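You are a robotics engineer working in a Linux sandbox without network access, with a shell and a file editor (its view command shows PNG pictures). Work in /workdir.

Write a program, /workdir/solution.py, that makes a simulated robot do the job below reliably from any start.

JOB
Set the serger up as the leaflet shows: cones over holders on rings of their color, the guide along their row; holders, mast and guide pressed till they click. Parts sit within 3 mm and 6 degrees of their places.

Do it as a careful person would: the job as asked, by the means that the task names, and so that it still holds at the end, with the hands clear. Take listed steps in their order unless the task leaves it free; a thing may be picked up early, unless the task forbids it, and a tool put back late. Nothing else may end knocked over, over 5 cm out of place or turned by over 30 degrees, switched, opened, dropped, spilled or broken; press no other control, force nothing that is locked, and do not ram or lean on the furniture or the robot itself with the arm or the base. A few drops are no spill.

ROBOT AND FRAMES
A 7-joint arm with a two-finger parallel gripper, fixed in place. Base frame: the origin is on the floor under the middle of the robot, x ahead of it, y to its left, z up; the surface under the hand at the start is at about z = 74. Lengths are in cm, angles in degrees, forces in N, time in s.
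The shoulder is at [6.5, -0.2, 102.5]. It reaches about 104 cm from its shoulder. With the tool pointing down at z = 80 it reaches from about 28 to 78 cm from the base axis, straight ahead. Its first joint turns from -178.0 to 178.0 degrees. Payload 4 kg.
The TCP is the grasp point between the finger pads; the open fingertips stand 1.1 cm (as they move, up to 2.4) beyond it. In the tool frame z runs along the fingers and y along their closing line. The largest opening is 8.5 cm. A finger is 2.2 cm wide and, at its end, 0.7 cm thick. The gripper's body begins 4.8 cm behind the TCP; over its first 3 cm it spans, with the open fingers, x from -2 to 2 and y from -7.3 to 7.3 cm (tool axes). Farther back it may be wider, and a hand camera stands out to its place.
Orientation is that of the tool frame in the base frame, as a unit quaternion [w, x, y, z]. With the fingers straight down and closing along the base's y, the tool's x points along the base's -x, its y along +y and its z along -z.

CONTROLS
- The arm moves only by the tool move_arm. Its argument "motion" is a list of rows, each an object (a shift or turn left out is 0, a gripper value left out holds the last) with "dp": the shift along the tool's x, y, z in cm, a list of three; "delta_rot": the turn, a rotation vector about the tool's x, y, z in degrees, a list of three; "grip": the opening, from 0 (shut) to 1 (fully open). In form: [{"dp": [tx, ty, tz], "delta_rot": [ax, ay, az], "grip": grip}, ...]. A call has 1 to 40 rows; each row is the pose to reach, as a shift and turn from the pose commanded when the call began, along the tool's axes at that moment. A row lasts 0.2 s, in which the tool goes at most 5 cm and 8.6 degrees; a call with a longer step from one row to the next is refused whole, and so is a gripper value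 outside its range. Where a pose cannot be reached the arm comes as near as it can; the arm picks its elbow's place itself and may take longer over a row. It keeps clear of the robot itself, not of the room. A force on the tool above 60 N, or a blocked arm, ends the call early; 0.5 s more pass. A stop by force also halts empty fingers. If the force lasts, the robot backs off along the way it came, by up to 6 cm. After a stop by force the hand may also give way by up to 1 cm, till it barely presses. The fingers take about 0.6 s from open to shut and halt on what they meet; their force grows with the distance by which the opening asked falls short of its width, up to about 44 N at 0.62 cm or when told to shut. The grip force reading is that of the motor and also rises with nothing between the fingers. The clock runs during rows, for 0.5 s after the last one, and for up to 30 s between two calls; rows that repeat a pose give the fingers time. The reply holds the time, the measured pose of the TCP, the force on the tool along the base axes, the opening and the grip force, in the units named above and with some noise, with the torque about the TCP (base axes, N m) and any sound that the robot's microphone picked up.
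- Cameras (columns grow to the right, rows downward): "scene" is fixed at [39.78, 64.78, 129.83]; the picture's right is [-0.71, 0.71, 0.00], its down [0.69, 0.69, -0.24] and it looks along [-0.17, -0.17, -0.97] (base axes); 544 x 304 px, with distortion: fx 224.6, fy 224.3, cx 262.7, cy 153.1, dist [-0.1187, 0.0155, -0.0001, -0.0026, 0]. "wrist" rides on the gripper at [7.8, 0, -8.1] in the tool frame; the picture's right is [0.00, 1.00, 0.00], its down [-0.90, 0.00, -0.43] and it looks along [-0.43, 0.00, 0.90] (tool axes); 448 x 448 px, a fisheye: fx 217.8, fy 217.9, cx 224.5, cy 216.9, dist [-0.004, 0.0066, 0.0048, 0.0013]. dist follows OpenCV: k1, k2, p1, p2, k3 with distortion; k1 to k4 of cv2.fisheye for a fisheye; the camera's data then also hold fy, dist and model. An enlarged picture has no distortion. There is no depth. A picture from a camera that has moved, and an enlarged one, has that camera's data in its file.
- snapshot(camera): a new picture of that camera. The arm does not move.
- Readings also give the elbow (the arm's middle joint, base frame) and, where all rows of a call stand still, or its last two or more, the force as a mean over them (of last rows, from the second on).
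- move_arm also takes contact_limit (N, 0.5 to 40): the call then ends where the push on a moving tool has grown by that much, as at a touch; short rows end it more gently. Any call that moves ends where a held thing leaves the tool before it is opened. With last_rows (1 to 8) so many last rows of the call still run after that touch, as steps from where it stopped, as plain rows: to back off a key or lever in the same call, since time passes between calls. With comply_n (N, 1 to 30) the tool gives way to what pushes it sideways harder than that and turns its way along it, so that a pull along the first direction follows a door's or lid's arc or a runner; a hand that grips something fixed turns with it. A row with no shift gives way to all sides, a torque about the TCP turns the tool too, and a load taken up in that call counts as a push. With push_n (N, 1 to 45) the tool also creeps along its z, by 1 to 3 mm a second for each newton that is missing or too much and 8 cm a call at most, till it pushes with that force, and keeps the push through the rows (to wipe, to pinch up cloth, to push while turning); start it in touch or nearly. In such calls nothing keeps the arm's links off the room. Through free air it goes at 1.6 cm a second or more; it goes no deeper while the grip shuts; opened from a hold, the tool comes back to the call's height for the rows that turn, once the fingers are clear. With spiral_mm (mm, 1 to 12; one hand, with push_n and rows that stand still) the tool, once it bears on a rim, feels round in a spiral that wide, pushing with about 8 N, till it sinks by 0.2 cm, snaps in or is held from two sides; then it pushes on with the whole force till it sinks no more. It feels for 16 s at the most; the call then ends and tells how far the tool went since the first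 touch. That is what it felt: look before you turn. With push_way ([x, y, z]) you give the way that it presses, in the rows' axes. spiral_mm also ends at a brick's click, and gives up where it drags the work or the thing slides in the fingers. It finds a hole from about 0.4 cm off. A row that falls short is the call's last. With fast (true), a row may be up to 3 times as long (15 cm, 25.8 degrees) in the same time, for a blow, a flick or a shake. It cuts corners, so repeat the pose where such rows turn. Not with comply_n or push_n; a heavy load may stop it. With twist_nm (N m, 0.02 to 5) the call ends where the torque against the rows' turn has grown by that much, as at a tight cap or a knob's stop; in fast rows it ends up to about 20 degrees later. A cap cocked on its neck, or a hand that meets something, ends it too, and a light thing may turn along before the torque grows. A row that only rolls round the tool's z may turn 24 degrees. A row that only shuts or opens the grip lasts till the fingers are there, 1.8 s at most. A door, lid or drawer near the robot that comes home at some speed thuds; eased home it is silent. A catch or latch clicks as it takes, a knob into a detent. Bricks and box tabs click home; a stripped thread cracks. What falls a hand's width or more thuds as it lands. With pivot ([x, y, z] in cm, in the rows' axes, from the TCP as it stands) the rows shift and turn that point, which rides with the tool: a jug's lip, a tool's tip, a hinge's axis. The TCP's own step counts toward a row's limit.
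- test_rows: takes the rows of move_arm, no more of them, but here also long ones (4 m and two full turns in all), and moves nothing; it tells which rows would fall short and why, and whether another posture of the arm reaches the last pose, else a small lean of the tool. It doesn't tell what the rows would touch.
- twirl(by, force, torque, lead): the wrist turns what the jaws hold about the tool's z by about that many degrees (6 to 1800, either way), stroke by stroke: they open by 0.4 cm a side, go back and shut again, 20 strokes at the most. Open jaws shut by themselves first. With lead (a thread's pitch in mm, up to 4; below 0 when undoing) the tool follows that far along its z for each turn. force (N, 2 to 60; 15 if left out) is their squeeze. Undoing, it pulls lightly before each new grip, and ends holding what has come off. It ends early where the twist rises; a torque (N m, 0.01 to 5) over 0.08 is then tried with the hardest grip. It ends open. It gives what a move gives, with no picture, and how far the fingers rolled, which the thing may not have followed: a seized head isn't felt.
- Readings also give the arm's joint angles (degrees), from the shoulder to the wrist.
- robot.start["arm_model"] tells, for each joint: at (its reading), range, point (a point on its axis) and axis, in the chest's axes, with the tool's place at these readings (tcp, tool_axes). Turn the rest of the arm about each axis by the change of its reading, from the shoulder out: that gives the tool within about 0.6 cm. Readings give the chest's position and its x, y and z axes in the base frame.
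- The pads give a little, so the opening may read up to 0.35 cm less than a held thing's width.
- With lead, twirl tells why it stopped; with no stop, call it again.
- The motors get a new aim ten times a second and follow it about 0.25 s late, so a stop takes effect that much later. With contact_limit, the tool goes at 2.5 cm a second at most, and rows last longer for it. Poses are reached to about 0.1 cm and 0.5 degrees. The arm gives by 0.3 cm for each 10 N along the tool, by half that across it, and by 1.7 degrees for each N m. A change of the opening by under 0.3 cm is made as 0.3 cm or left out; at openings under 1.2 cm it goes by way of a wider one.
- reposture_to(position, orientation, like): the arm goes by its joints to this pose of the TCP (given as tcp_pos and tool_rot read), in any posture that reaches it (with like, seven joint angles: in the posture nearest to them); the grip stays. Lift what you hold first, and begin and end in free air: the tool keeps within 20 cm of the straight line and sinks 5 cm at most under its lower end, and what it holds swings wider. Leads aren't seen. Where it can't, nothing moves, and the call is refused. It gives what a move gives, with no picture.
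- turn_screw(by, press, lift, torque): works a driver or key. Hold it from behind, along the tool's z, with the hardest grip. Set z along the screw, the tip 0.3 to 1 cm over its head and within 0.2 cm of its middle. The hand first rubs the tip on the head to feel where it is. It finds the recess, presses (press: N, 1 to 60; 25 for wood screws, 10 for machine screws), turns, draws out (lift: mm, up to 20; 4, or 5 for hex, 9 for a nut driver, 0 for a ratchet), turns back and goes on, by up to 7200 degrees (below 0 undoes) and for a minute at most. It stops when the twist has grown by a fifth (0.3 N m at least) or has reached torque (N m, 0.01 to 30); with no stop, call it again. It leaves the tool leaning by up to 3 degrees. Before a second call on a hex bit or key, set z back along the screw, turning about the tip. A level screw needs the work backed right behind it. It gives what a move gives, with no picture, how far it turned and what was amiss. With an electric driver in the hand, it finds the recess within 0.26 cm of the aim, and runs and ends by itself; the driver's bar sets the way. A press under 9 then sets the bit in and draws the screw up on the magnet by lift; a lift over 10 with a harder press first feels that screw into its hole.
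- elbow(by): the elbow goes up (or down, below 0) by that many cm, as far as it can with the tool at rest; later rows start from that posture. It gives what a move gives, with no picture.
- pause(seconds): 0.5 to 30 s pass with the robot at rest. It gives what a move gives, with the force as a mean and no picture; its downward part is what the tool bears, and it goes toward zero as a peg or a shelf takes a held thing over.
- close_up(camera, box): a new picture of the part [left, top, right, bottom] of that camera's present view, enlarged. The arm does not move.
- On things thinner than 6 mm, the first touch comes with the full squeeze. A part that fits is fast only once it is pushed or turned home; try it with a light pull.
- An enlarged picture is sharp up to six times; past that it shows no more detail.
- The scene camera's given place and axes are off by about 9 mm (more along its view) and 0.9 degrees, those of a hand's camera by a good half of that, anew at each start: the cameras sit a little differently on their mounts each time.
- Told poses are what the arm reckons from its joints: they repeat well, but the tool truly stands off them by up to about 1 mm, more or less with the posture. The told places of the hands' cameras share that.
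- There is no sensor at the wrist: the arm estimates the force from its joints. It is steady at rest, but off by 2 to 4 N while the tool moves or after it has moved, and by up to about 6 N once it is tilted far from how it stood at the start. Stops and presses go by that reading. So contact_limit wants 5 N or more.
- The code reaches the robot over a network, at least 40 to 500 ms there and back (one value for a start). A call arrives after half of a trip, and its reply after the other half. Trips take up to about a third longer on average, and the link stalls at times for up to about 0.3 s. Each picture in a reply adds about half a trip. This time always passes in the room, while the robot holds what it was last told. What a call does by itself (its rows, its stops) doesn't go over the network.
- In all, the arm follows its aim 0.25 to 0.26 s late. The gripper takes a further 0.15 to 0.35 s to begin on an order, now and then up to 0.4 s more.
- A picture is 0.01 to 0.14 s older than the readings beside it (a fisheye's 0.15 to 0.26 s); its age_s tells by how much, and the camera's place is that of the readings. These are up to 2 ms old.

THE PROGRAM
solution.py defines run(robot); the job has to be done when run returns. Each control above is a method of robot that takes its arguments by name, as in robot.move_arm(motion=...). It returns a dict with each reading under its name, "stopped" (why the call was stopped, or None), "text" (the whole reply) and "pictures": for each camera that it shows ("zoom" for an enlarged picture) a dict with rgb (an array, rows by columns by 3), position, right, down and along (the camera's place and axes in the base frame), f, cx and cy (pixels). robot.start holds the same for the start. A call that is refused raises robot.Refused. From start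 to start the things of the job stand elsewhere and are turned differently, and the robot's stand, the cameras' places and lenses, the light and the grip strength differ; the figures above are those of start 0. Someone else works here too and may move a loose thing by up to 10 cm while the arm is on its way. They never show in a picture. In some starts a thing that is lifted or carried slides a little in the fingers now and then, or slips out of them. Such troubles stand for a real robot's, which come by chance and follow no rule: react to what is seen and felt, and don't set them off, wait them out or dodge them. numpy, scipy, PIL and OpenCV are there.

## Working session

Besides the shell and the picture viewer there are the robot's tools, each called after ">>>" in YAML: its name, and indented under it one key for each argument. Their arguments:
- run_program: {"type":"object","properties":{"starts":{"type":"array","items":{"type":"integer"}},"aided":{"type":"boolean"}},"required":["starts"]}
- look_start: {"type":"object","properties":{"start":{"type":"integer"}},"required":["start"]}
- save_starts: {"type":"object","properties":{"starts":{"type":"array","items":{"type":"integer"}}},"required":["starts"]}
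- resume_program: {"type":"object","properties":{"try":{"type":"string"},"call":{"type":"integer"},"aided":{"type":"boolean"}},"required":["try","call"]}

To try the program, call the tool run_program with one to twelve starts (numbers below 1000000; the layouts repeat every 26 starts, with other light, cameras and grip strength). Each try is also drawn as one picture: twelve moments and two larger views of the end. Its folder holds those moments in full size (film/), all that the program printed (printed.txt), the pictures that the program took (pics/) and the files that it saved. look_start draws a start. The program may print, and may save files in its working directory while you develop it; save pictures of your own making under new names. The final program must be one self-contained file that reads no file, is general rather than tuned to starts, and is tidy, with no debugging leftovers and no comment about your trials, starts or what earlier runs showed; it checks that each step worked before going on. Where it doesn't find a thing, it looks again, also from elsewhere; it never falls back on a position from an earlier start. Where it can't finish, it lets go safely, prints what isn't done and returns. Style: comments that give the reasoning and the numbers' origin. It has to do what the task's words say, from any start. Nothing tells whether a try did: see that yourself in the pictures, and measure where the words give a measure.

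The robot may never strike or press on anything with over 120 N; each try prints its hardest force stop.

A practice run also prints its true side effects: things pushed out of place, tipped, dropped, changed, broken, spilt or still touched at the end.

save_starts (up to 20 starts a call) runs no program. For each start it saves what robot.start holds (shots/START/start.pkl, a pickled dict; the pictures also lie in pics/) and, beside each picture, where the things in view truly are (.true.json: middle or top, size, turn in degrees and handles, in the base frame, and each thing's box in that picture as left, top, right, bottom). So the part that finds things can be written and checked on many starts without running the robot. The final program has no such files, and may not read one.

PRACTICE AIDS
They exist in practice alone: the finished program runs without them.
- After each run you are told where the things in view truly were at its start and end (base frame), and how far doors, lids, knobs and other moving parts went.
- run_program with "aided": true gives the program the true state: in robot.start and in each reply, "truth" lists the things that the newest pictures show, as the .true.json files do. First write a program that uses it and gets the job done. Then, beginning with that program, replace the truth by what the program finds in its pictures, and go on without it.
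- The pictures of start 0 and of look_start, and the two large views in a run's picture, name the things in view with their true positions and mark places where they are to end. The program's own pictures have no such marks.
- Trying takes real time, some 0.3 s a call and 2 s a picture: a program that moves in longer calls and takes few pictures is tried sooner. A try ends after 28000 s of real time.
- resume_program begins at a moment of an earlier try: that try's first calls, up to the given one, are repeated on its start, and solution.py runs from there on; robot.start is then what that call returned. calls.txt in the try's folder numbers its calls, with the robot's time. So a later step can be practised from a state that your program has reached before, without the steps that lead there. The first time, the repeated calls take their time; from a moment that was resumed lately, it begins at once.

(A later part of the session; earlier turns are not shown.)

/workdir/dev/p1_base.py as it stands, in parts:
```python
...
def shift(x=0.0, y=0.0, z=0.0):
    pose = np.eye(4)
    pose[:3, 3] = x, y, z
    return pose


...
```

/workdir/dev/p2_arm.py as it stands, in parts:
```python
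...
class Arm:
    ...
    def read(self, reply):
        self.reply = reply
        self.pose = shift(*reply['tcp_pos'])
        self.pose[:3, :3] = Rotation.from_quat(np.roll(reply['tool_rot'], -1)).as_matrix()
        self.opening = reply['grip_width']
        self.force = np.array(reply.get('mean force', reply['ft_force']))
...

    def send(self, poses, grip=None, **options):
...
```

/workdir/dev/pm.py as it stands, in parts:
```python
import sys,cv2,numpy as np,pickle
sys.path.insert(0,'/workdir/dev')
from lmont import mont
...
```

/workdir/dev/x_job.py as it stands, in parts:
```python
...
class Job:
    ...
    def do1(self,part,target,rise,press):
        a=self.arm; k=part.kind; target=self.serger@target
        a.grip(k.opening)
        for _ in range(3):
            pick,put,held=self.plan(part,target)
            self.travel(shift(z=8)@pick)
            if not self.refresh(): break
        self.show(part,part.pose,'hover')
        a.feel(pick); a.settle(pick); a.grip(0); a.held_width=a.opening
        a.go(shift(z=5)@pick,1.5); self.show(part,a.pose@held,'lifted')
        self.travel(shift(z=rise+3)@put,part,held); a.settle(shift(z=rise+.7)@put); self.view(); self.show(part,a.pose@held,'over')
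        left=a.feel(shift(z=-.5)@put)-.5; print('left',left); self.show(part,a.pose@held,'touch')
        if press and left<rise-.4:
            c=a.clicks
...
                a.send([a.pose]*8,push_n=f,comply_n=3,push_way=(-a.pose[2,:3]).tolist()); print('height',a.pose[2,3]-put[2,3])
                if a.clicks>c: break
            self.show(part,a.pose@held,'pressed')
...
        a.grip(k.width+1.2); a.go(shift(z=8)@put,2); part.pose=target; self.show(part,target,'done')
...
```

```bash
cd /workdir; grep -vE '^(chest|elbow|joint|time|tcp|tool|ft_|grip|finger)' $(ls -d runs/* | tail -1)/printed.txt | cut -c1-250
```

```text
  #1 85s  p[62.79, 21.18, 82.07] a[30.1, 0.7, -0.1] F[-11.6, -5.8, 33.6] w2.2 f46 j3=18 {'push_n': 35} {'heard': 'snap'}
mean force: [-5.73, -3.77, 19.38]
heard: snap
  #2 87s  p[62.79, 21.18, 82.06] a[30.1, 0.7, -0.1] F[-11.4, -5.7, 33.6] w2.2 f46 j3=18 {'seconds': 1} 
  #3 89s  p[62.95, 21.24, 81.57] a[30.0, 0.4, -0.1] F[-9.2, -5.3, 39.6] w2.2 f46 j3=17 {'push_n': 45} 
  #4 90s  p[62.95, 21.24, 81.57] a[30.1, 0.6, -0.1] F[-9.2, -5.3, 39.8] w2.2 f46 j3=17  
  #5 93s grip p[62.95, 21.24, 81.57] a[30.1, 0.3, 0.1] F[-0.8, -1.0, 2.4] w3.52 f0 j3=17  
mean force: [-0.72, -1.06, 2.11]
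  #6 95s  p[62.95, 21.24, 81.57] a[30.1, 0.3, 0.1] F[-0.8, -1.0, 2.4] w3.52 f0 j3=17  
  #7 97s  p[62.95, 21.29, 81.45] a[30.2, 0.9, -0.3] F[-1.3, -1.0, 24.0] w3.32 f5 j3=17  
  #8 98s  p[62.94, 21.3, 81.47] a[30.3, 0.8, -0.5] F[4.1, 0.7, 9.9] w3.28 f2 j3=17  
  #9 99s  p[62.66, 21.06, 81.73] a[30.1, -0.1, -0.1] F[0.3, -1.4, 0.8] w3.52 f0 j3=17  {'stopped': 'stopped in row 2: the held thing left the tool'}
  #10 101s  p[62.65, 21.04, 82.7] a[30.1, -0.0, -0.1] F[1.3, -2.3, 0.0] w3.52 f0 j3=17  
  #11 102s  p[62.64, 21.06, 83.78] a[30.1, -0.0, -0.1] F[-0.2, -2.4, -1.7] w3.52 f0 j3=17  
  #12 104s  p[62.63, 21.06, 83.76] a[30.1, -0.1, -0.1] F[-0.2, -2.4, -1.8] w3.52 f0 j3=17  
  #13 105s go p[62.68, 21.06, 82.35] a[30.1, -0.1, -0.1] F[0.6, -1.8, -0.3] w3.52 f0 j3=17  
  #14 107s grip p[62.69, 21.07, 82.39] a[30.1, -0.1, -0.1] F[0.7, -1.9, 0.0] w2.2 f46 j3=17  
  #15 109s  p[62.89, 21.19, 81.55] a[30.2, 0.5, -0.0] F[-8.0, -4.8, 29.3] w2.2 f46 j3=16 {'push_n': 45} 
  #16 111s  p[62.89, 21.19, 81.55] a[30.1, 0.4, 0.0] F[1.5, -1.4, 2.8] w2.2 f46 j3=16 {'push_n': 3} 
  #17 113s  p[62.89, 21.19, 81.55] a[30.1, 0.4, 0.0] F[1.6, -1.4, 3.0] w2.2 f46 j3=16 {'push_n': 3} 
  #18 114s grip p[62.76, 21.19, 81.44] a[30.3, 0.1, 0.2] F[0.3, -0.7, 5.5] w3.52 f0 j3=16  
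  #19 116s  p[62.61, 21.1, 83.24] a[30.1, 0.1, -0.0] F[0.2, -0.3, 0.0] w3.52 f0 j3=16  
  #20 117s go p[62.66, 21.11, 82.38] a[30.1, -0.0, -0.0] F[-0.8, -1.1, 2.7] w3.52 f0 j3=16  
  #21 119s grip p[62.69, 21.08, 82.43] a[30.1, 0.1, -0.1] F[-0.2, -3.1, 2.1] w2.2 f45 j3=16  
  #22 122s feel p[62.73, 21.08, 82.33] a[29.7, 0.3, 0.1] F[-8.4, -7.0, 30.2] w2.2 f46 j3=16 {'contact_limit': 40} 
  #23 123s  p[62.73, 21.08, 82.33] a[29.7, 0.2, 0.2] F[-8.4, -6.9, 30.3] w2.2 f46 j3=16  
  #24 126s grip p[62.73, 21.08, 82.32] a[29.7, 0.2, 0.2] F[0.2, -2.6, 1.8] w3.52 f0 j3=16  
  #25 127s  p[62.67, 21.12, 82.43] a[29.7, 0.2, 0.2] F[0.1, -1.3, 1.8] w3.52 f0 j3=16  
  #26 128s go p[62.66, 21.12, 82.39] a[30.3, -0.2, -0.3] F[-0.3, -1.6, 0.9] w3.52 f0 j3=16  
  #27 130s grip p[62.68, 21.08, 82.4] a[30.3, -0.2, -0.3] F[0.6, -3.1, 0.9] w2.2 f46 j3=16  
  #28 132s  p[62.65, 21.08, 82.41] a[29.7, 0.2, -0.2] F[-4.8, -6.3, 18.0] w2.2 f46 j3=16  
  #29 134s  p[62.65, 21.09, 82.41] a[29.7, 0.1, -0.1] F[1.3, -4.5, 1.6] w2.2 f46 j3=16  
  #30 135s grip p[62.61, 21.15, 82.36] a[29.7, -0.3, 0.2] F[-0.2, -1.0, 0.8] w3.52 f0 j3=16  
  #31 136s  p[62.6, 21.15, 84.4] a[29.7, -0.2, 0.1] F[0.9, -0.7, -1.8] w3.52 f0 j3=16  
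  #32 138s go p[62.66, 21.1, 82.42] a[30.1, 0.2, 0.2] F[0.6, -2.7, 0.4] w3.52 f0 j3=15  
  #33 140s grip p[62.67, 21.09, 82.42] a[30.1, 0.1, 0.1] F[1.0, -2.7, 0.6] w2.2 f46 j3=15  
  #34 142s  p[62.82, 21.15, 81.66] a[30.0, 1.2, -0.1] F[-4.3, -3.7, 42.2] w2.2 f45 j3=15 {'push_n': 45, 'comply_n': 3} 
  #35 145s  p[62.82, 21.15, 81.66] a[30.1, 0.9, -0.1] F[4.3, -0.7, 4.0] w2.2 f46 j3=15 {'push_n': 3, 'comply_n': 3} 
  #36 147s grip p[62.82, 21.15, 81.66] a[30.1, 0.9, -0.1] F[0.4, -1.5, 1.2] w3.52 f0 j3=15  
  #37 149s  p[62.54, 21.03, 83.33] a[30.1, 0.5, 0.2] F[-1.0, -0.4, 0.3] w3.52 f0 j3=15  
cpu 1
                                                                                                                                                                                                                                                          
```

```bash
cd /workdir && cat > dev/sub.py <<'E'
def sub(f,a,b):
    f='/workdir/dev/'+f; s=open(f).read(); assert s.count(a)==1,(s.count(a),a); open(f,'w').write(s.replace(a,b))
E
python3 - <<'E'
import sys; sys.path.insert(0,'/workdir/dev')
from sub import sub
sub('p2_arm.py',"self.clicks += 'click' in reply['text']","self.clicks += any(word in str(reply.get('heard')) for word in ('snap', 'click'))")
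sub('x_job.py',"for f in (15,25,35,45):","for f in (20,32,45,45):")
sub('x_job.py',"a.send([a.pose]*5,push_n=f,push_way","a.send([a.pose]*8,push_n=f,comply_n=3,push_way")
sub('x_job.py',"a.send([shift(z=.2)@a.pose]*2)","a.send([a.pose]*6,push_n=2,comply_n=3,push_way=(-a.pose[2,:3]).tolist())")
E
cat dev/p1_base.py dev/p2_arm.py dev/p3_view.py dev/x_job.py dev/hook.py > solution.py
```

```text
(no output)
```

>>> run_program:
  starts: [5,7]
  aided: true

```text
start 5: the program ran to its end; ended at 546 s after 309 calls; force stops 0; side effects: none; picture: runs/011_start5/film.png
truly, at the start (base frame, cm): serger cone middle [43.6, 45.7, 79.6], turned -133.0 degrees; serger cone middle [52.9, 34.1, 79.6], turned -110.0 degrees; serger cone middle [32.6, 43.9, 79.6], turned 130.0 degrees; serger cone middle [63.6, 58.3, 79.6], turned 103.0 degrees; trim catcher middle [47.6, -24.3, 76.5], turned -144.0 degrees; cone holder middle [43.3, 35.8, 76.0], turned 160.0 degrees; cone holder middle [30.1, 16.4, 76.0], turned -26.0 degrees; cone holder middle [52.2, 60.8, 76.0], turned 129.0 degrees; cone holder middle [67.8, 39.9, 76.0], turned 42.0 degrees; thread mast middle [58.2, 46.4, 87.0], turned -81.0 degrees; thread guide middle [53.7, -13.6, 75.2], turned 2.0 degrees
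truly, at the end (base frame, cm): serger cone middle [39.8, 21.1, 82.8], turned -150.0 degrees; serger cone middle [47.5, 21.0, 84.3], turned 1.0 degrees; serger cone middle [55.0, 21.1, 82.8], turned 120.0 degrees; serger cone middle [65.1, 31.6, 79.6], turned 63.0 degrees; trim catcher middle [43.3, -5.7, 77.5], turned 180.0 degrees; cone holder middle [62.7, 21.0, 79.2], turned 144.0 degrees; thread mast middle [51.3, 16.3, 89.8], turned -15.0 degrees; thread guide middle [51.3, 16.3, 101.5], turned 0.0 degrees
] F[0.7, -2.2, 0.8] w0.28 f41 j3=16  
  #301 536s do>do1>settle>go p[43.27, -8.06, 81.8] a[-0.2, 0.1, -0.2] F[0.7, -2.2, 0.8] w0.28 f41 j3=16  
  #302 538s do>do1>settle>go p[43.27, -8.19, 81.89] a[-0.2, 0.1, 0.2] F[0.1, -1.8, 1.9] w0.28 f41 j3=15  
  #303 pic 99 do>do1>view
  #304 pic 100 do>do1>show>view
over expected [43.29 -5.69 77.07] true [43.4, -5.9, 79.4] [76.8, 82.1] 2 180.0
  #305 541s do>do1>feel p[43.19, -8.06, 80.02] a[-0.2, 0.1, 0.2] F[0.1, -2.0, 3.2] w0.28 f41 j3=14 {'contact_limit': 7.0} {'stopped': 'stopped in row 6: TOUCH'}
left 0.4885342386905511
  #306 pic 101 do>do1>show>view
touch expected [43.21 -5.56 75.2 ] true [43.3, -5.7, 77.6] [75.0, 80.2] 2 180.0
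  #307 544s do>do1>grip p[43.2, -8.04, 80.02] a[-0.2, 0.0, -0.2] F[-0.7, -3.1, 3.2] w1.48 f0 j3=15  
  #308 546s do>do1>go p[43.3, -8.17, 87.5] a[0.3, -0.3, 0.3] F[-1.3, -0.7, 2.3] w1.48 f0 j3=18  
  #309 pic 102 do>do1>show>view
done expected [43.25 -5.61 74.7 ] true [43.3, -5.7, 77.5] [75.0, 80.0] 0 180.0
cpu 5

start 7: the program ran to its end; ended at 483 s after 285 calls; force stops 0; side effects: none; picture: runs/011_start7/film.png
truly, at the start (base frame, cm): serger cone middle [58.0, 53.4, 79.6], turned -15.0 degrees; serger cone middle [34.2, 44.9, 79.6], turned -23.0 degrees; serger cone middle [48.1, 43.3, 79.6], turned 94.0 degrees; serger cone middle [40.9, 35.0, 79.6], turned 2.0 degrees; trim catcher middle [38.8, -32.2, 76.5], turned -129.0 degrees; cone holder middle [33.9, 23.7, 76.0], turned 129.0 degrees; cone holder middle [47.4, 26.6, 76.0], turned 9.0 degrees; cone holder middle [51.0, 18.1, 76.0], turned 3.0 degrees; cone holder middle [60.3, 19.4, 76.0], turned 37.0 degrees; thread mast middle [57.9, 32.2, 87.0], turned -67.0 degrees; thread guide middle [49.6, -21.5, 75.2], turned 12.0 degrees; mast block middle [57.9, 32.2, 75.7], turned -67.0 degrees
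truly, at the end (base frame, cm): serger cone middle [40.0, 11.1, 82.8], turned -75.0 degrees; serger cone middle [47.5, 11.1, 82.8], turned 75.0 degrees; serger cone middle [55.2, 11.1, 82.8], turned 90.0 degrees; serger cone middle [62.7, 11.1, 83.8], turned 0.0 degrees; trim catcher middle [43.4, -15.8, 77.5], turned 0.0 degrees; thread mast middle [53.8, 4.7, 92.0], turned 179.0 degrees; thread guide middle [50.3, 7.6, 81.3], turned 1.0 degrees
 -1.1] w0.28 f39 j3=16  
  #277 474s do>do1>settle>go p[43.43, -18.17, 81.82] a[0.1, -0.1, -0.1] F[-1.9, 0.6, -0.5] w0.28 f38 j3=16  
  #278 475s do>do1>settle>go p[43.43, -18.17, 81.83] a[0.1, -0.1, -0.1] F[-1.9, 0.6, -0.5] w0.28 f39 j3=16  
  #279 pic 92 do>do1>view
  #280 pic 93 do>do1>show>view
over expected [ 43.42 -15.7   76.99] true [43.4, -15.8, 79.4] [76.8, 82.0] 2 0.0
  #281 478s do>do1>feel p[43.43, -18.11, 79.99] a[-0.3, 0.2, 0.0] F[-0.4, -0.5, 0.4] w0.28 f38 j3=14 {'contact_limit': 7.0} {'stopped': 'stopped in row 6: TOUCH'}
left 0.4607601647562861
  #282 pic 94 do>do1>show>view
touch expected [ 43.46 -15.63  75.16] true [43.4, -15.8, 77.6] [75.0, 80.2] 2 0.0
  #283 480s do>do1>grip p[43.42, -18.11, 80.0] a[-0.3, 0.2, 0.1] F[-0.5, -0.5, 0.0] w1.48 f0 j3=14  
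  #284 482s do>do1>go p[43.35, -18.22, 87.53] a[0.1, -0.2, 0.1] F[-0.8, 1.7, 1.1] w1.48 f0 j3=17  
  #285 pic 95 do>do1>show>view
done expected [ 43.4  -15.71  74.7 ] true [43.4, -15.8, 77.5] [75.0, 80.0] 0 0.0
cpu 5
```

```bash
cd /workdir; for d in $(ls -d runs/* | tail -2); do echo $d; grep -E 'snap|height|^left|SLIP|MOVED|TIPP|done|plan|fallen' $d/printed.txt | sed -E 's/ j3=[-0-9]*//; s/do>do1//; s/, .comply_n.: 3//; s/([0-9]\.[0-9]{2})[0-9]+/\1/g' | cut -c1-170 | head -75; done
```

```text
runs/011_start5
plan cone holder 47.10 [40. -0. -0.] [30. -0. -0.] 2.87 1.25
left 1.87
height 1.47
  #46 89s  p[62.69, 21.11, 82.25] a[30.7, -0.3, -0.6] F[-3.4, -4.2, 31.6] w2.24 f46 {'push_n': 32} {'heard': 'snap'}
height -0.10
done expected [62.59 21.06 77.2 ] true [62.7, 21.0, 79.2] [77.2, 81.2] 0 144.0
plan cone holder 46.88 [34. -0. -0.] [30. -0. -0.] 2.69 1.25
left 2.27
height 1.63
height 1.50
  #73 137s  p[55.17, 21.13, 81.55] a[29.8, 0.1, 0.1] F[-1.0, -3.6, 43.4] w2.2 f46 {'push_n': 45} {'heard': 'snap'}
height -0.80
done expected [54.99 21.07 77.2 ] true [55.1, 21.0, 79.2] [77.2, 81.2] 0 -39.0
plan cone holder 91.77 [54. 20. -0.] [-0. 20. -0.] 4.92 1.19
left 5.22
done expected [47.39 21.08 77.2 ] true [47.5, 21.1, 81.8] [79.8, 83.8] 0 55.0
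plan cone holder 68.44 [27. 10. -0.] [30. 10. -0.] 2.91 1.23
left 2.42
height 1.65
height 0.31
  #124 225s  p[39.69, 21.0, 81.76] a[29.5, 10.2, -2.0] F[-3.5, -5.0, 44.9] w2.24 f46 {'push_n': 45} {'heard': 'snap'}
height -0.72
done expected [39.79 21.09 77.2 ] true [39.9, 21.0, 79.2] [77.2, 81.3] 1 52.0
plan serger cone 62.32 [28. 30. -0.] [-30.  30.  -0.] 2.76 2.46
SLIPPED serger cone
MOVED [52.9 34.1 74. ] {'name': 'serger cone', 'centre': [65.1, 31.6, 79.6], 'size': [6.4, 6.1, 11.2], 'yaw': 63.0, 'tilt': 0, 'foot_top_z': [74.0, 85.2]}
fallen expected [63.6 58.3 74. ] true [43.6, 45.7, 79.6] [74.0, 85.2] 0 -133.0
plan serger cone 62.32 [28. 30. -0.] [-30.  30.  -0.] 2.76 2.46
MOVED [65.1 31.6 74. ] {'name': 'serger cone', 'centre': [52.9, 34.1, 79.6], 'size': [6.4, 6.1, 11.2], 'yaw': -110.0, 'tilt': 0, 'foot_top_z': [74.0, 85.2]}
MOVED [52.9 34.1 74. ] {'name': 'serger cone', 'centre': [65.1, 31.6, 79.6], 'size': [6.4, 6.1, 11.2], 'yaw': 63.0, 'tilt': 0, 'foot_top_z': [74.0, 85.2]}
plan serger cone 62.32 [28. 30. -0.] [-30.  30.  -0.] 2.76 2.46
MOVED [65.1 31.6 74. ] {'name': 'serger cone', 'centre': [52.9, 34.1, 79.6], 'size': [6.4, 6.1, 11.2], 'yaw': -110.0, 'tilt': 0, 'foot_top_z': [74.0, 85.2]}
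MOVED [52.9 34.1 74. ] {'name': 'serger cone', 'centre': [65.1, 31.6, 79.6], 'size': [6.4, 6.1, 11.2], 'yaw': 63.0, 'tilt': 0, 'foot_top_z': [74.0, 85.2]}
plan serger cone 62.32 [28. 30. -0.] [-30.  30.  -0.] 2.76 2.46
MOVED [65.1 31.6 74. ] {'name': 'serger cone', 'centre': [52.9, 34.1, 79.6], 'size': [6.4, 6.1, 11.2], 'yaw': -110.0, 'tilt': 0, 'foot_top_z': [74.0, 85.2]}
MOVED [52.9 34.1 74. ] {'name': 'serger cone', 'centre': [65.1, 31.6, 79.6], 'size': [6.4, 6.1, 11.2], 'yaw': 63.0, 'tilt': 0, 'foot_top_z': [74.0, 85.2]}
left -0.40
done expected [62.59 21.06 77.2 ] true [65.1, 31.6, 79.6] [74.0, 85.2] 0 63.0
plan serger cone 11.63 [55. -0. -0.] [45. -0. -0.] 4.76 1.90
MOVED [65.1 31.6 74. ] {'name': 'serger cone', 'centre': [52.9, 34.1, 79.6], 'size': [6.4, 6.1, 11.2], 'yaw': -110.0, 'tilt': 0, 'foot_top_z': [74.0, 85.2]}
MOVED [62.59 21.06 77.2 ] {'name': 'serger cone', 'centre': [65.1, 31.6, 79.6], 'size': [6.4, 6.1, 11.2], 'yaw': 63.0, 'tilt': 0, 'foot_top_z': [74.0, 85.2]}
plan serger cone 6.95 [55. -0. -0.] [45. -0. -0.] 4.76 2.04
left -0.00
done expected [54.99 21.07 77.2 ] true [55.0, 21.1, 82.8] [77.2, 88.4] 0 120.0
plan serger cone 9.24 [40. -0. -0.] [150.  -0.   0.] 2.68 2.09
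left 1.46
done expected [47.39 21.08 77.2 ] true [47.5, 21.0, 84.3] [78.7, 89.9] 0 1.0
plan serger cone 0.57 [47. -0. -0.] [30. -0. -0.] 4.41 2.38
left 0.07
done expected [39.79 21.09 77.2 ] true [39.8, 21.1, 82.8] [77.2, 88.4] 0 -150.0
plan thread mast 34.93 [39. 10. -0.] [105.  10.  -0.] 14.82 1.86
left 0.23
  #256 457s  p[51.29, 16.27, 99.0] a[104.8, 10.0, 0.0] F[-2.5, -1.7, 19.1] w1.48 f46 {'push_n': 20} {'heard': 'snap'}
height 0.11
done expected [51.18 16.38 77.6 ] true [51.3, 16.3, 89.8] [77.6, 102.0] 0 -15.0
plan thread guide 89.74 [17. -0. -0.] [15. -0. -0.] 3.26 0.78
left 0.19
height 0.15
  #282 503s  p[51.34, 16.39, 103.17] a[14.9, 0.8, -0.4] F[-0.5, -3.1, 31.3] w2.16 f46 {'push_n': 32} {'heard': 'snap'}
height 0.05
done expected [ 51.18  16.38 100.1 ] true [51.3, 16.3, 101.5] [100.2, 102.7] 0 0.0
plan trim catcher 1218.30 [36. -0. -0.] [-0. -0. -0.] 14.43 0.47
left 0.48
done expected [43.25 -5.61 74.7 ] true [43.3, -5.7, 77.5] [75.0, 80.0] 0 180.0
runs/011_start7
plan cone holder 47.33 [39. -0. -0.] [30. -0. -0.] 3.75 1.25
left 5.05
done expected [62.71 10.98 77.2 ] true [62.7, 11.0, 81.8] [79.7, 83.8] 1 119.0
plan cone holder 48.94 [84. -0. -0.] [30. -0. -0.] 2.96 1.25
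left 2.20
height 1.70
  #64 111s  p[55.11, 11.08, 82.34] a[30.3, 0.5, -0.7] F[-1.5, 3.5, 21.5] w2.24 f44 {'push_n': 32} {'heard': 'snap'}
height -0.01
done expected [55.11 10.98 77.2 ] true [55.1, 11.0, 79.2] [77.2, 81.2] 1 -39.0
plan cone holder 68.63 [93. -0. -0.] [15. -0. -0.] 1.69 1.25
left 2.30
height 1.61
  #90 154s  p[47.35, 10.99, 82.37] a[14.4, 1.2, -0.3] F[-6.0, 0.0, 32.8] w2.4 f44 {'push_n': 32} {'heard': 'snap'}
height 0.01
done expected [47.51 10.99 77.2 ] true [47.5, 11.0, 79.2] [77.2, 81.2] 0 -75.0
plan cone holder 48.83 [82. -0. -0.] [15. -0. -0.] 2.57 1.25
left 2.21
height 1.54
  #116 197s  p[39.97, 11.0, 82.34] a[15.2, 0.4, 0.1] F[-5.2, -0.6, 30.7] w2.4 f44 {'push_n': 32} {'heard': 'snap'}
height -0.01
done expected [39.91 10.99 77.2 ] true [39.9, 11.0, 79.2] [77.2, 81.2] 0 -30.0
plan serger cone 5.73 [47. -0. -0.] [45. -0. -0.] 3.56 2.11
left 1.41
done expected [62.71 10.98 77.2 ] true [62.7, 11.0, 83.8] [78.2, 89.4] 0 0.0
plan serger cone 11.97 [49. -0. -0.] [45. -0. -0.] 6.30 1.90
left 0.11
done expected [55.11 10.98 77.2 ] true [55.2, 11.1, 82.8] [77.2, 88.4] 0 90.0
plan serger cone 9.71 [52. -0. -0.] [150.  -0.  -0.] 16.26 2.09
left 0.03
done expected [47.51 10.99 77.2 ] true [47.5, 11.1, 82.8] [77.2, 88.4] 0 75.0
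plan serger cone 21.13 [45. 10. -0.] [-15.  10.  -0.] 12.95 2.69
left -0.00
done expected [39.91 10.99 77.2 ] true [40.0, 11.0, 82.8] [77.2, 88.4] 0 -75.0
plan thread mast 11.16 [38. -0. -0.] [-75.  -0.  -0.] 15.69 1.97
left 2.55
done expected [51.31  6.28 77.6 ] true [53.8, 4.8, 92.0] [79.9, 104.1] 14 179.0
plan thread guide 1326.54 [-3. -0. -0.] [-15.  -0.  -0.] -0.30 0.78
MOVED [51.31  6.28 77.6 ] {'name': 'thread mast', 'centre': [53.8, 4.8, 92.0], 'size': [1.6, 1.6, 24.4], 'yaw': 179.0, 'tilt': 14, 'foot_top_z': [79.9, 104.1]}
plan thread guide 1301.68 [-3. -0. -0.] [-15.  -0.  -0.] -0.30 1.04
left -0.43
height -4.81
height -6.72
height -6.95
height -6.95
done expected [ 51.31   6.28 100.1 ] true [50.3, 7.6, 81.3] [77.3, 85.3] 166 1.0
plan trim catcher 1219.32 [-129.   -0.   -0.] [-0. -0. -0.] 10.01 0.47
MOVED [ 51.31   6.28 100.1 ] {'name': 'thread guide', 'centre': [50.3, 7.6, 81.3], 'size': [25.0, 2.2, 2.5], 'yaw': 1.0, 'tilt': 166, 'foot_top_z': [77.3, 85.3]}
plan trim catcher 1219.32 [-129.   -0.   -0.] [-0. -0. -0.] 10.01 0.47
left 0.46
done expected [ 43.4  -15.71  74.7 ] true [43.4, -15.8, 77.5] [75.0, 80.0] 0 0.0
```

```bash
cd /workdir; ls; ls dev runs; cat dev/p1_base.py dev/p2_arm.py
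```

```text
dev
pics
runs
shots
solution.py
start0
dev:
geo.py
hook.py
lib0.py
lmont.py
mont.py
p1_base.py
p2_arm.py
p3_view.py
pm.py
sub.py
x2.py
x_job.py

runs:
003_start5
004_start5
005_start5
006_start5
007_start5
008_start5
009_start5
009_start7
010_start5
011_start5
011_start7
"""Sets a serger up in the order of its leaflet: holders, cones, mast, guide, trim catcher.

Everything is found with the wrist camera. The four coloured rings give the serger's pose
and also calibrate the camera's mount. Each part is found by fitting its outline, measured
again in the fingers, put in its place, and checked there.

Units are cm, degrees and N; poses are 4 x 4 matrices. Sizes of the serger, its parts and
the hand were measured by triangulation, unless a comment names another source.
"""
from dataclasses import dataclass, field
from itertools import product

import cv2
import numpy as np
from scipy.optimize import least_squares
from scipy.spatial.distance import cdist
from scipy.spatial.transform import Rotation


class Setback(Exception):
    """A step did not work out; it may be tried again."""


class Slipped(Setback):
    """The part is no longer between the fingers."""


# ---------------------------------------------------------------- poses

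def shift(x=0.0, y=0.0, z=0.0):
    pose = np.eye(4)
    pose[:3, 3] = x, y, z
    return pose


def turn(x=0.0, y=0.0, z=0.0):
    """The pose of a rotation vector."""
    pose = np.eye(4)
    pose[:3, :3] = cv2.Rodrigues(np.radians([x, y, z]))[0]
    return pose


inv = np.linalg.inv
norm = np.linalg.norm


def carry(pose, points):
    """Points of a pose's own frame, as seen from outside it."""
    return np.asarray(points, float) @ pose[:3, :3].T + pose[:3, 3]


def wrap(angle, period=360.0):
    return (angle + period / 2) % period - period / 2


def bearing(vector):
    return np.degrees(np.arctan2(vector[1], vector[0]))


def tilt_of(pose):
    return np.degrees(np.arccos(np.clip(pose[2, 2], -1, 1)))


def gap(a, b):
    """Distance and angle between two poses."""
    cosine = (np.trace(a[:3, :3].T @ b[:3, :3]) - 1) / 2
    return norm(a[:3, 3] - b[:3, 3]), np.degrees(np.arccos(np.clip(cosine, -1, 1)))


FINGERS_DOWN = turn(x=180)


def hand_pose(point, heading, lean=0.0, roll=0.0):
    """The camera's side of the hand faces `heading`; the fingertips swing that way by `lean`."""
    return shift(*point) @ turn(z=heading) @ turn(y=-lean) @ turn(x=roll) @ FINGERS_DOWN


def hand_angles(pose):
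    rotation = Rotation.from_matrix((pose @ FINGERS_DOWN)[:3, :3])
    heading, pitch, roll = rotation.as_euler('ZYX', degrees=True)
    return heading, -pitch, roll


# ---------------------------------------------------------------- shapes

def lathe(*profile):
    """Corner points of a round piece, from (height, radius) pairs."""
    angles = np.radians(np.arange(0, 360, 10))
    return np.vstack([np.c_[r * np.cos(angles), r * np.sin(angles), np.full(36, z)]
                      for z, r in profile])


def slab(length, width, low, high, rounding=0.0):
    """Corner points of a box with rounded upright edges."""
    disc = lathe((low, rounding), (high, rounding))[::3]
    return np.unique(np.vstack([disc + [x * (length / 2 - rounding), y * (width / 2 - rounding), 0]
                                for x, y in product((-1, 1), repeat=2)]), axis=0)


def chain(start, end, count):
    """A row of balls (x, y, z, radius); the planner sees all that moves as such balls."""
    return np.linspace(start, end, count)


def carry_balls(pose, balls):
    return np.c_[carry(pose, balls[:, :3]), balls[:, 3]]


TABLE = 74.0                 # from the task's description

# The serger's frame: origin on the table under the middle of the ring row, x from the yellow
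# ring to the blue one, y away from the machine's body.
COLOURS = ('yellow', 'red', 'green', 'blue')
RING_X = (-11.4, -3.8, 3.8, 11.4)
RING_RADII = (2.59, 3.63)
PLATE = 3.2
PIN_TOP = 8.2
SOCKET = (0.0, -4.7, 6.2)    # its mouth
TRAY = (-7.9, -26.7, 0.7)    # the middle of its floor
MAST_FOOT = 2.6              # the rod under the collar, which goes into the socket or the block
MAST_SHOULDER = 22.5         # top of the sleeve, on which the guide comes to rest
MAST_LENGTH = 24.4
BLOCK_HEIGHT = 3.4

# Boxes (x, x, y, y, z, z) in the serger's frame.
SERGER_BOXES = np.array([
    (-12.5, 12.5, -20.5, -9.0, 14.0, 24.6),      # head
    (0.0, 12.7, -21.7, -7.8, 9.0, 24.6),         # column
    (-10.2, 11.2, -22.7, -20.0, 18.3, 21.9),     # tension dials
    (12.5, 15.2, -19.5, -10.5, 8.0, 20.0),       # hand wheel
    (-4.7, 13.2, -23.6, -5.9, 0.0, 9.6),         # bed
    (-13.2, -4.5, -21.0, -8.3, 0.0, 9.4),        # free arm
    (-13.9, 13.9, -23.6, -5.9, 0.0, 3.2),        # foot
    (-15.2, 15.2, -6.0, 4.1, 0.0, PLATE),        # ring plate
    (-13.3, -2.5, -29.8, -23.6, 0.0, 2.2),       # tray
])


# ---------------------------------------------------------------- the arm

FULL_OPENING = 8.5
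WRIST_TO_TCP = 30.95         # this and the links' lengths: from robot.start['arm_model']
UPPER_ARM, FOREARM = 42.1, 31.4
SHOULDER = np.array([6.0, 0.0, 102.5])
# The wrist camera on the tool, as the task describes it (columns: right, down, along, place).
CAMERA = np.array([[0, -0.903, -0.43, 7.7], [1, 0, 0, 0], [0, -0.43, 0.903, -8.1], [0, 0, 0, 1]])


def fingertip(opening):
    """How far the tips stand beyond the TCP: they swing on links of 5.7 cm, from 1.1 to 2.4."""
    return np.sqrt(5.715 ** 2 - (opening / 2 - 0.49) ** 2) - 3.27


def finger_balls(opening):
    """The fingers with their linkage."""
    y, tip = opening / 2, fingertip(opening)
    quarter = np.vstack([
        chain((0.6, y + 0.5, tip - 0.5, 0.6), (0.6, y + 0.7, tip - 3.6, 0.8), 5),
        chain((0.7, y + 1.0, tip - 4.6, 1.1), (0.9, 1.4, -8.0, 1.2), 4),
        chain((0.5, y + 2.4, tip - 5.0, 1.0), (0.5, 5.4 + opening / 9, -6.5 - opening / 4, 1.1), 4),
    ])
    return np.vstack([quarter * (a, b, 1, 1) for a, b in product((-1, 1), repeat=2)])


HAND_BALLS = np.vstack([
    chain((0, -1.5, -7.2, 2.5), (0, 1.5, -7.2, 2.5), 2),             # palm
    chain((0, 0, -11.5, 4.1), (0, 0, -WRIST_TO_TCP, 4.9), 8),        # wrist
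    chain((4.5, 0, -12.0, 1.2), (8.3, 0, -9.7, 2.3), 3),             # camera on its bracket
    chain((6.5, -3.6, -15.0, 2.4), (6.5, 3.6, -15.0, 2.4), 4),       # sensor bar above it
    chain((-4.2, -1.3, -9.2, 1.8), (-4.2, 1.3, -9.2, 1.8), 2),       # box on the hand's back
    chain((-4.2, -1.3, -11.2, 1.8), (-4.2, 1.3, -11.2, 1.8), 2),
])


def wrist_and_elbow(pose):
    """Where these joints are with the elbow up; None if the arm is too short or too folded."""
    wrist = carry(pose, (0, 0, -WRIST_TO_TCP))
    line = wrist - SHOULDER
    span, level = norm(line), norm(line[:2])
    if not 30 < span < UPPER_ARM + FOREARM - 1.0 or level < 20:
        return None
    slope = np.arctan2(line[2], level) + np.arccos(
        (span ** 2 + UPPER_ARM ** 2 - FOREARM ** 2) / (2 * span * UPPER_ARM))
    return wrist, SHOULDER + UPPER_ARM * np.r_[line[:2] / level * np.cos(slope), np.sin(slope)]


def reachable(pose):
    """Joints 6 and 7 end at 117 and 175 degrees; the margins leave room for the elbow's drift."""
    joints = wrist_and_elbow(pose)
    if joints is None:
        return False
    forearm = (joints[0] - joints[1]) / FOREARM
    hinge = np.cross(forearm, pose[:3, 2])
    bend = np.degrees(np.arctan2(norm(hinge), forearm @ pose[:3, 2]))
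    return 15 < bend < 108 and -pose[:3, 1] @ hinge > np.cos(np.radians(150)) * norm(hinge)


def azimuth(pose):
    return bearing(pose[:3, 3] - SHOULDER)


def between(start, end, step=4.0, swing=7.0):
    """Poses from start (left out) to end. They circle the shoulder, and the heading is counted
    from straight outward, so the last joint never has to pass its end."""
    def polar(pose):
        heading, lean, roll = hand_angles(pose)
        return np.array([norm(pose[:2, 3] - SHOULDER[:2]), azimuth(pose), pose[2, 3],
                         wrap(heading - azimuth(pose)), lean, roll])

    a, b = polar(start), polar(end)
    d = b - a
    length = norm([d[0], np.radians(d[1]) * max(a[0], b[0]), d[2]])
    angle = norm([d[1] + d[3], d[4]]) + abs(d[5])
    count = max(1, int(np.ceil(max(length / step, angle / swing))))
    poses = []
    for radius, around, z, heading, lean, roll in np.linspace(a, b, count + 1)[1:]:
        x, y = SHOULDER[:2] + radius * turn(z=around)[:2, 0]
        poses.append(hand_pose((x, y, z), around + heading, lean, roll))
    return poses


class Arm:
    """Moves by absolute poses and keeps the latest readings."""

    def __init__(self, robot):
        self.robot = robot
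        self.clicks = 0
        self.held_width = None       # the opening at which a part was gripped
        self.read(robot.start)

    def read(self, reply):
        self.reply = reply
        self.pose = shift(*reply['tcp_pos'])
        self.pose[:3, :3] = Rotation.from_quat(np.roll(reply['tool_rot'], -1)).as_matrix()
        self.opening = reply['grip_width']
        self.force = np.array(reply.get('mean force', reply['ft_force']))
        self.clicks += any(word in str(reply.get('heard')) for word in ('snap', 'click'))

    def send(self, poses, grip=None, **options):
        rows = []
        for pose in poses:
            step = inv(self.pose) @ pose
            rotation = Rotation.from_matrix(step[:3, :3]).as_rotvec(degrees=True)
            rows.append({'dp': step[:3, 3].tolist(), 'delta_rot': rotation.tolist()})
        if grip is not None:
            rows[0]['grip'] = float(np.clip(grip / FULL_OPENING, 0, 1))
        self.read(self.robot.move_arm(motion=rows, **options))

    def check_hold(self):
        if self.held_width is None:
            return
        if 'left the tool' in (self.reply['stopped'] or '') or self.opening < 0.4 * self.held_width:
            self.held_width = None
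            raise Slipped('it slipped out of the fingers')

    def follow(self, poses):
        """Through free air. 20 rows a call keep each call's turn well under half a circle."""
        poses = poses + poses[-1:]           # the arm lags: one more row lets it settle
        for first in range(0, len(poses), 20):
            part = poses[first:first + 20]
            self.send(part)
            self.check_hold()
            distance, angle = gap(self.pose, part[-1])
            if distance > 1.0 or angle > 3.0:
                raise Setback(f"the arm stopped short ({self.reply['stopped'] or 'out of reach'})")

    def go(self, pose, step=4.0):
        self.follow(between(self.pose, pose, step))

    def settle(self, pose):
        """Goes there, and trims what the move left over."""
        for _ in range(3):
            distance, angle = gap(self.pose, pose)
            if distance < 0.04 and angle < 0.2:
                break
            self.go(pose, step=2.0)

    def feel(self, pose, limit=7.0, step=0.5):
        """Goes toward the pose until it touches something; returns the way that is left."""
        poses = between(self.pose, pose, step, swing=3.0)
        for first in range(0, len(poses), 40):
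            self.send(poses[first:first + 40], contact_limit=limit)
            if self.reply['stopped']:
                break
        return gap(self.pose, pose)[0]

    def grip(self, opening):
        self.held_width = None
        self.send([self.pose] * 2, grip=opening)

    def unwind(self, pose):
        """Goes by the joints into the posture that the planner assumes: elbow up, links in a plane."""
        x, y, z, w = Rotation.from_matrix(pose[:3, :3]).as_quat().tolist()
        like = [azimuth(pose), 10, 0, 80, 0, 70, wrap(hand_angles(pose)[0] - azimuth(pose))]
        self.read(self.robot.reposture_to(position=pose[:3, 3].tolist(), orientation=[w, x, y, z],
                                          like=[float(angle) for angle in like]))
```

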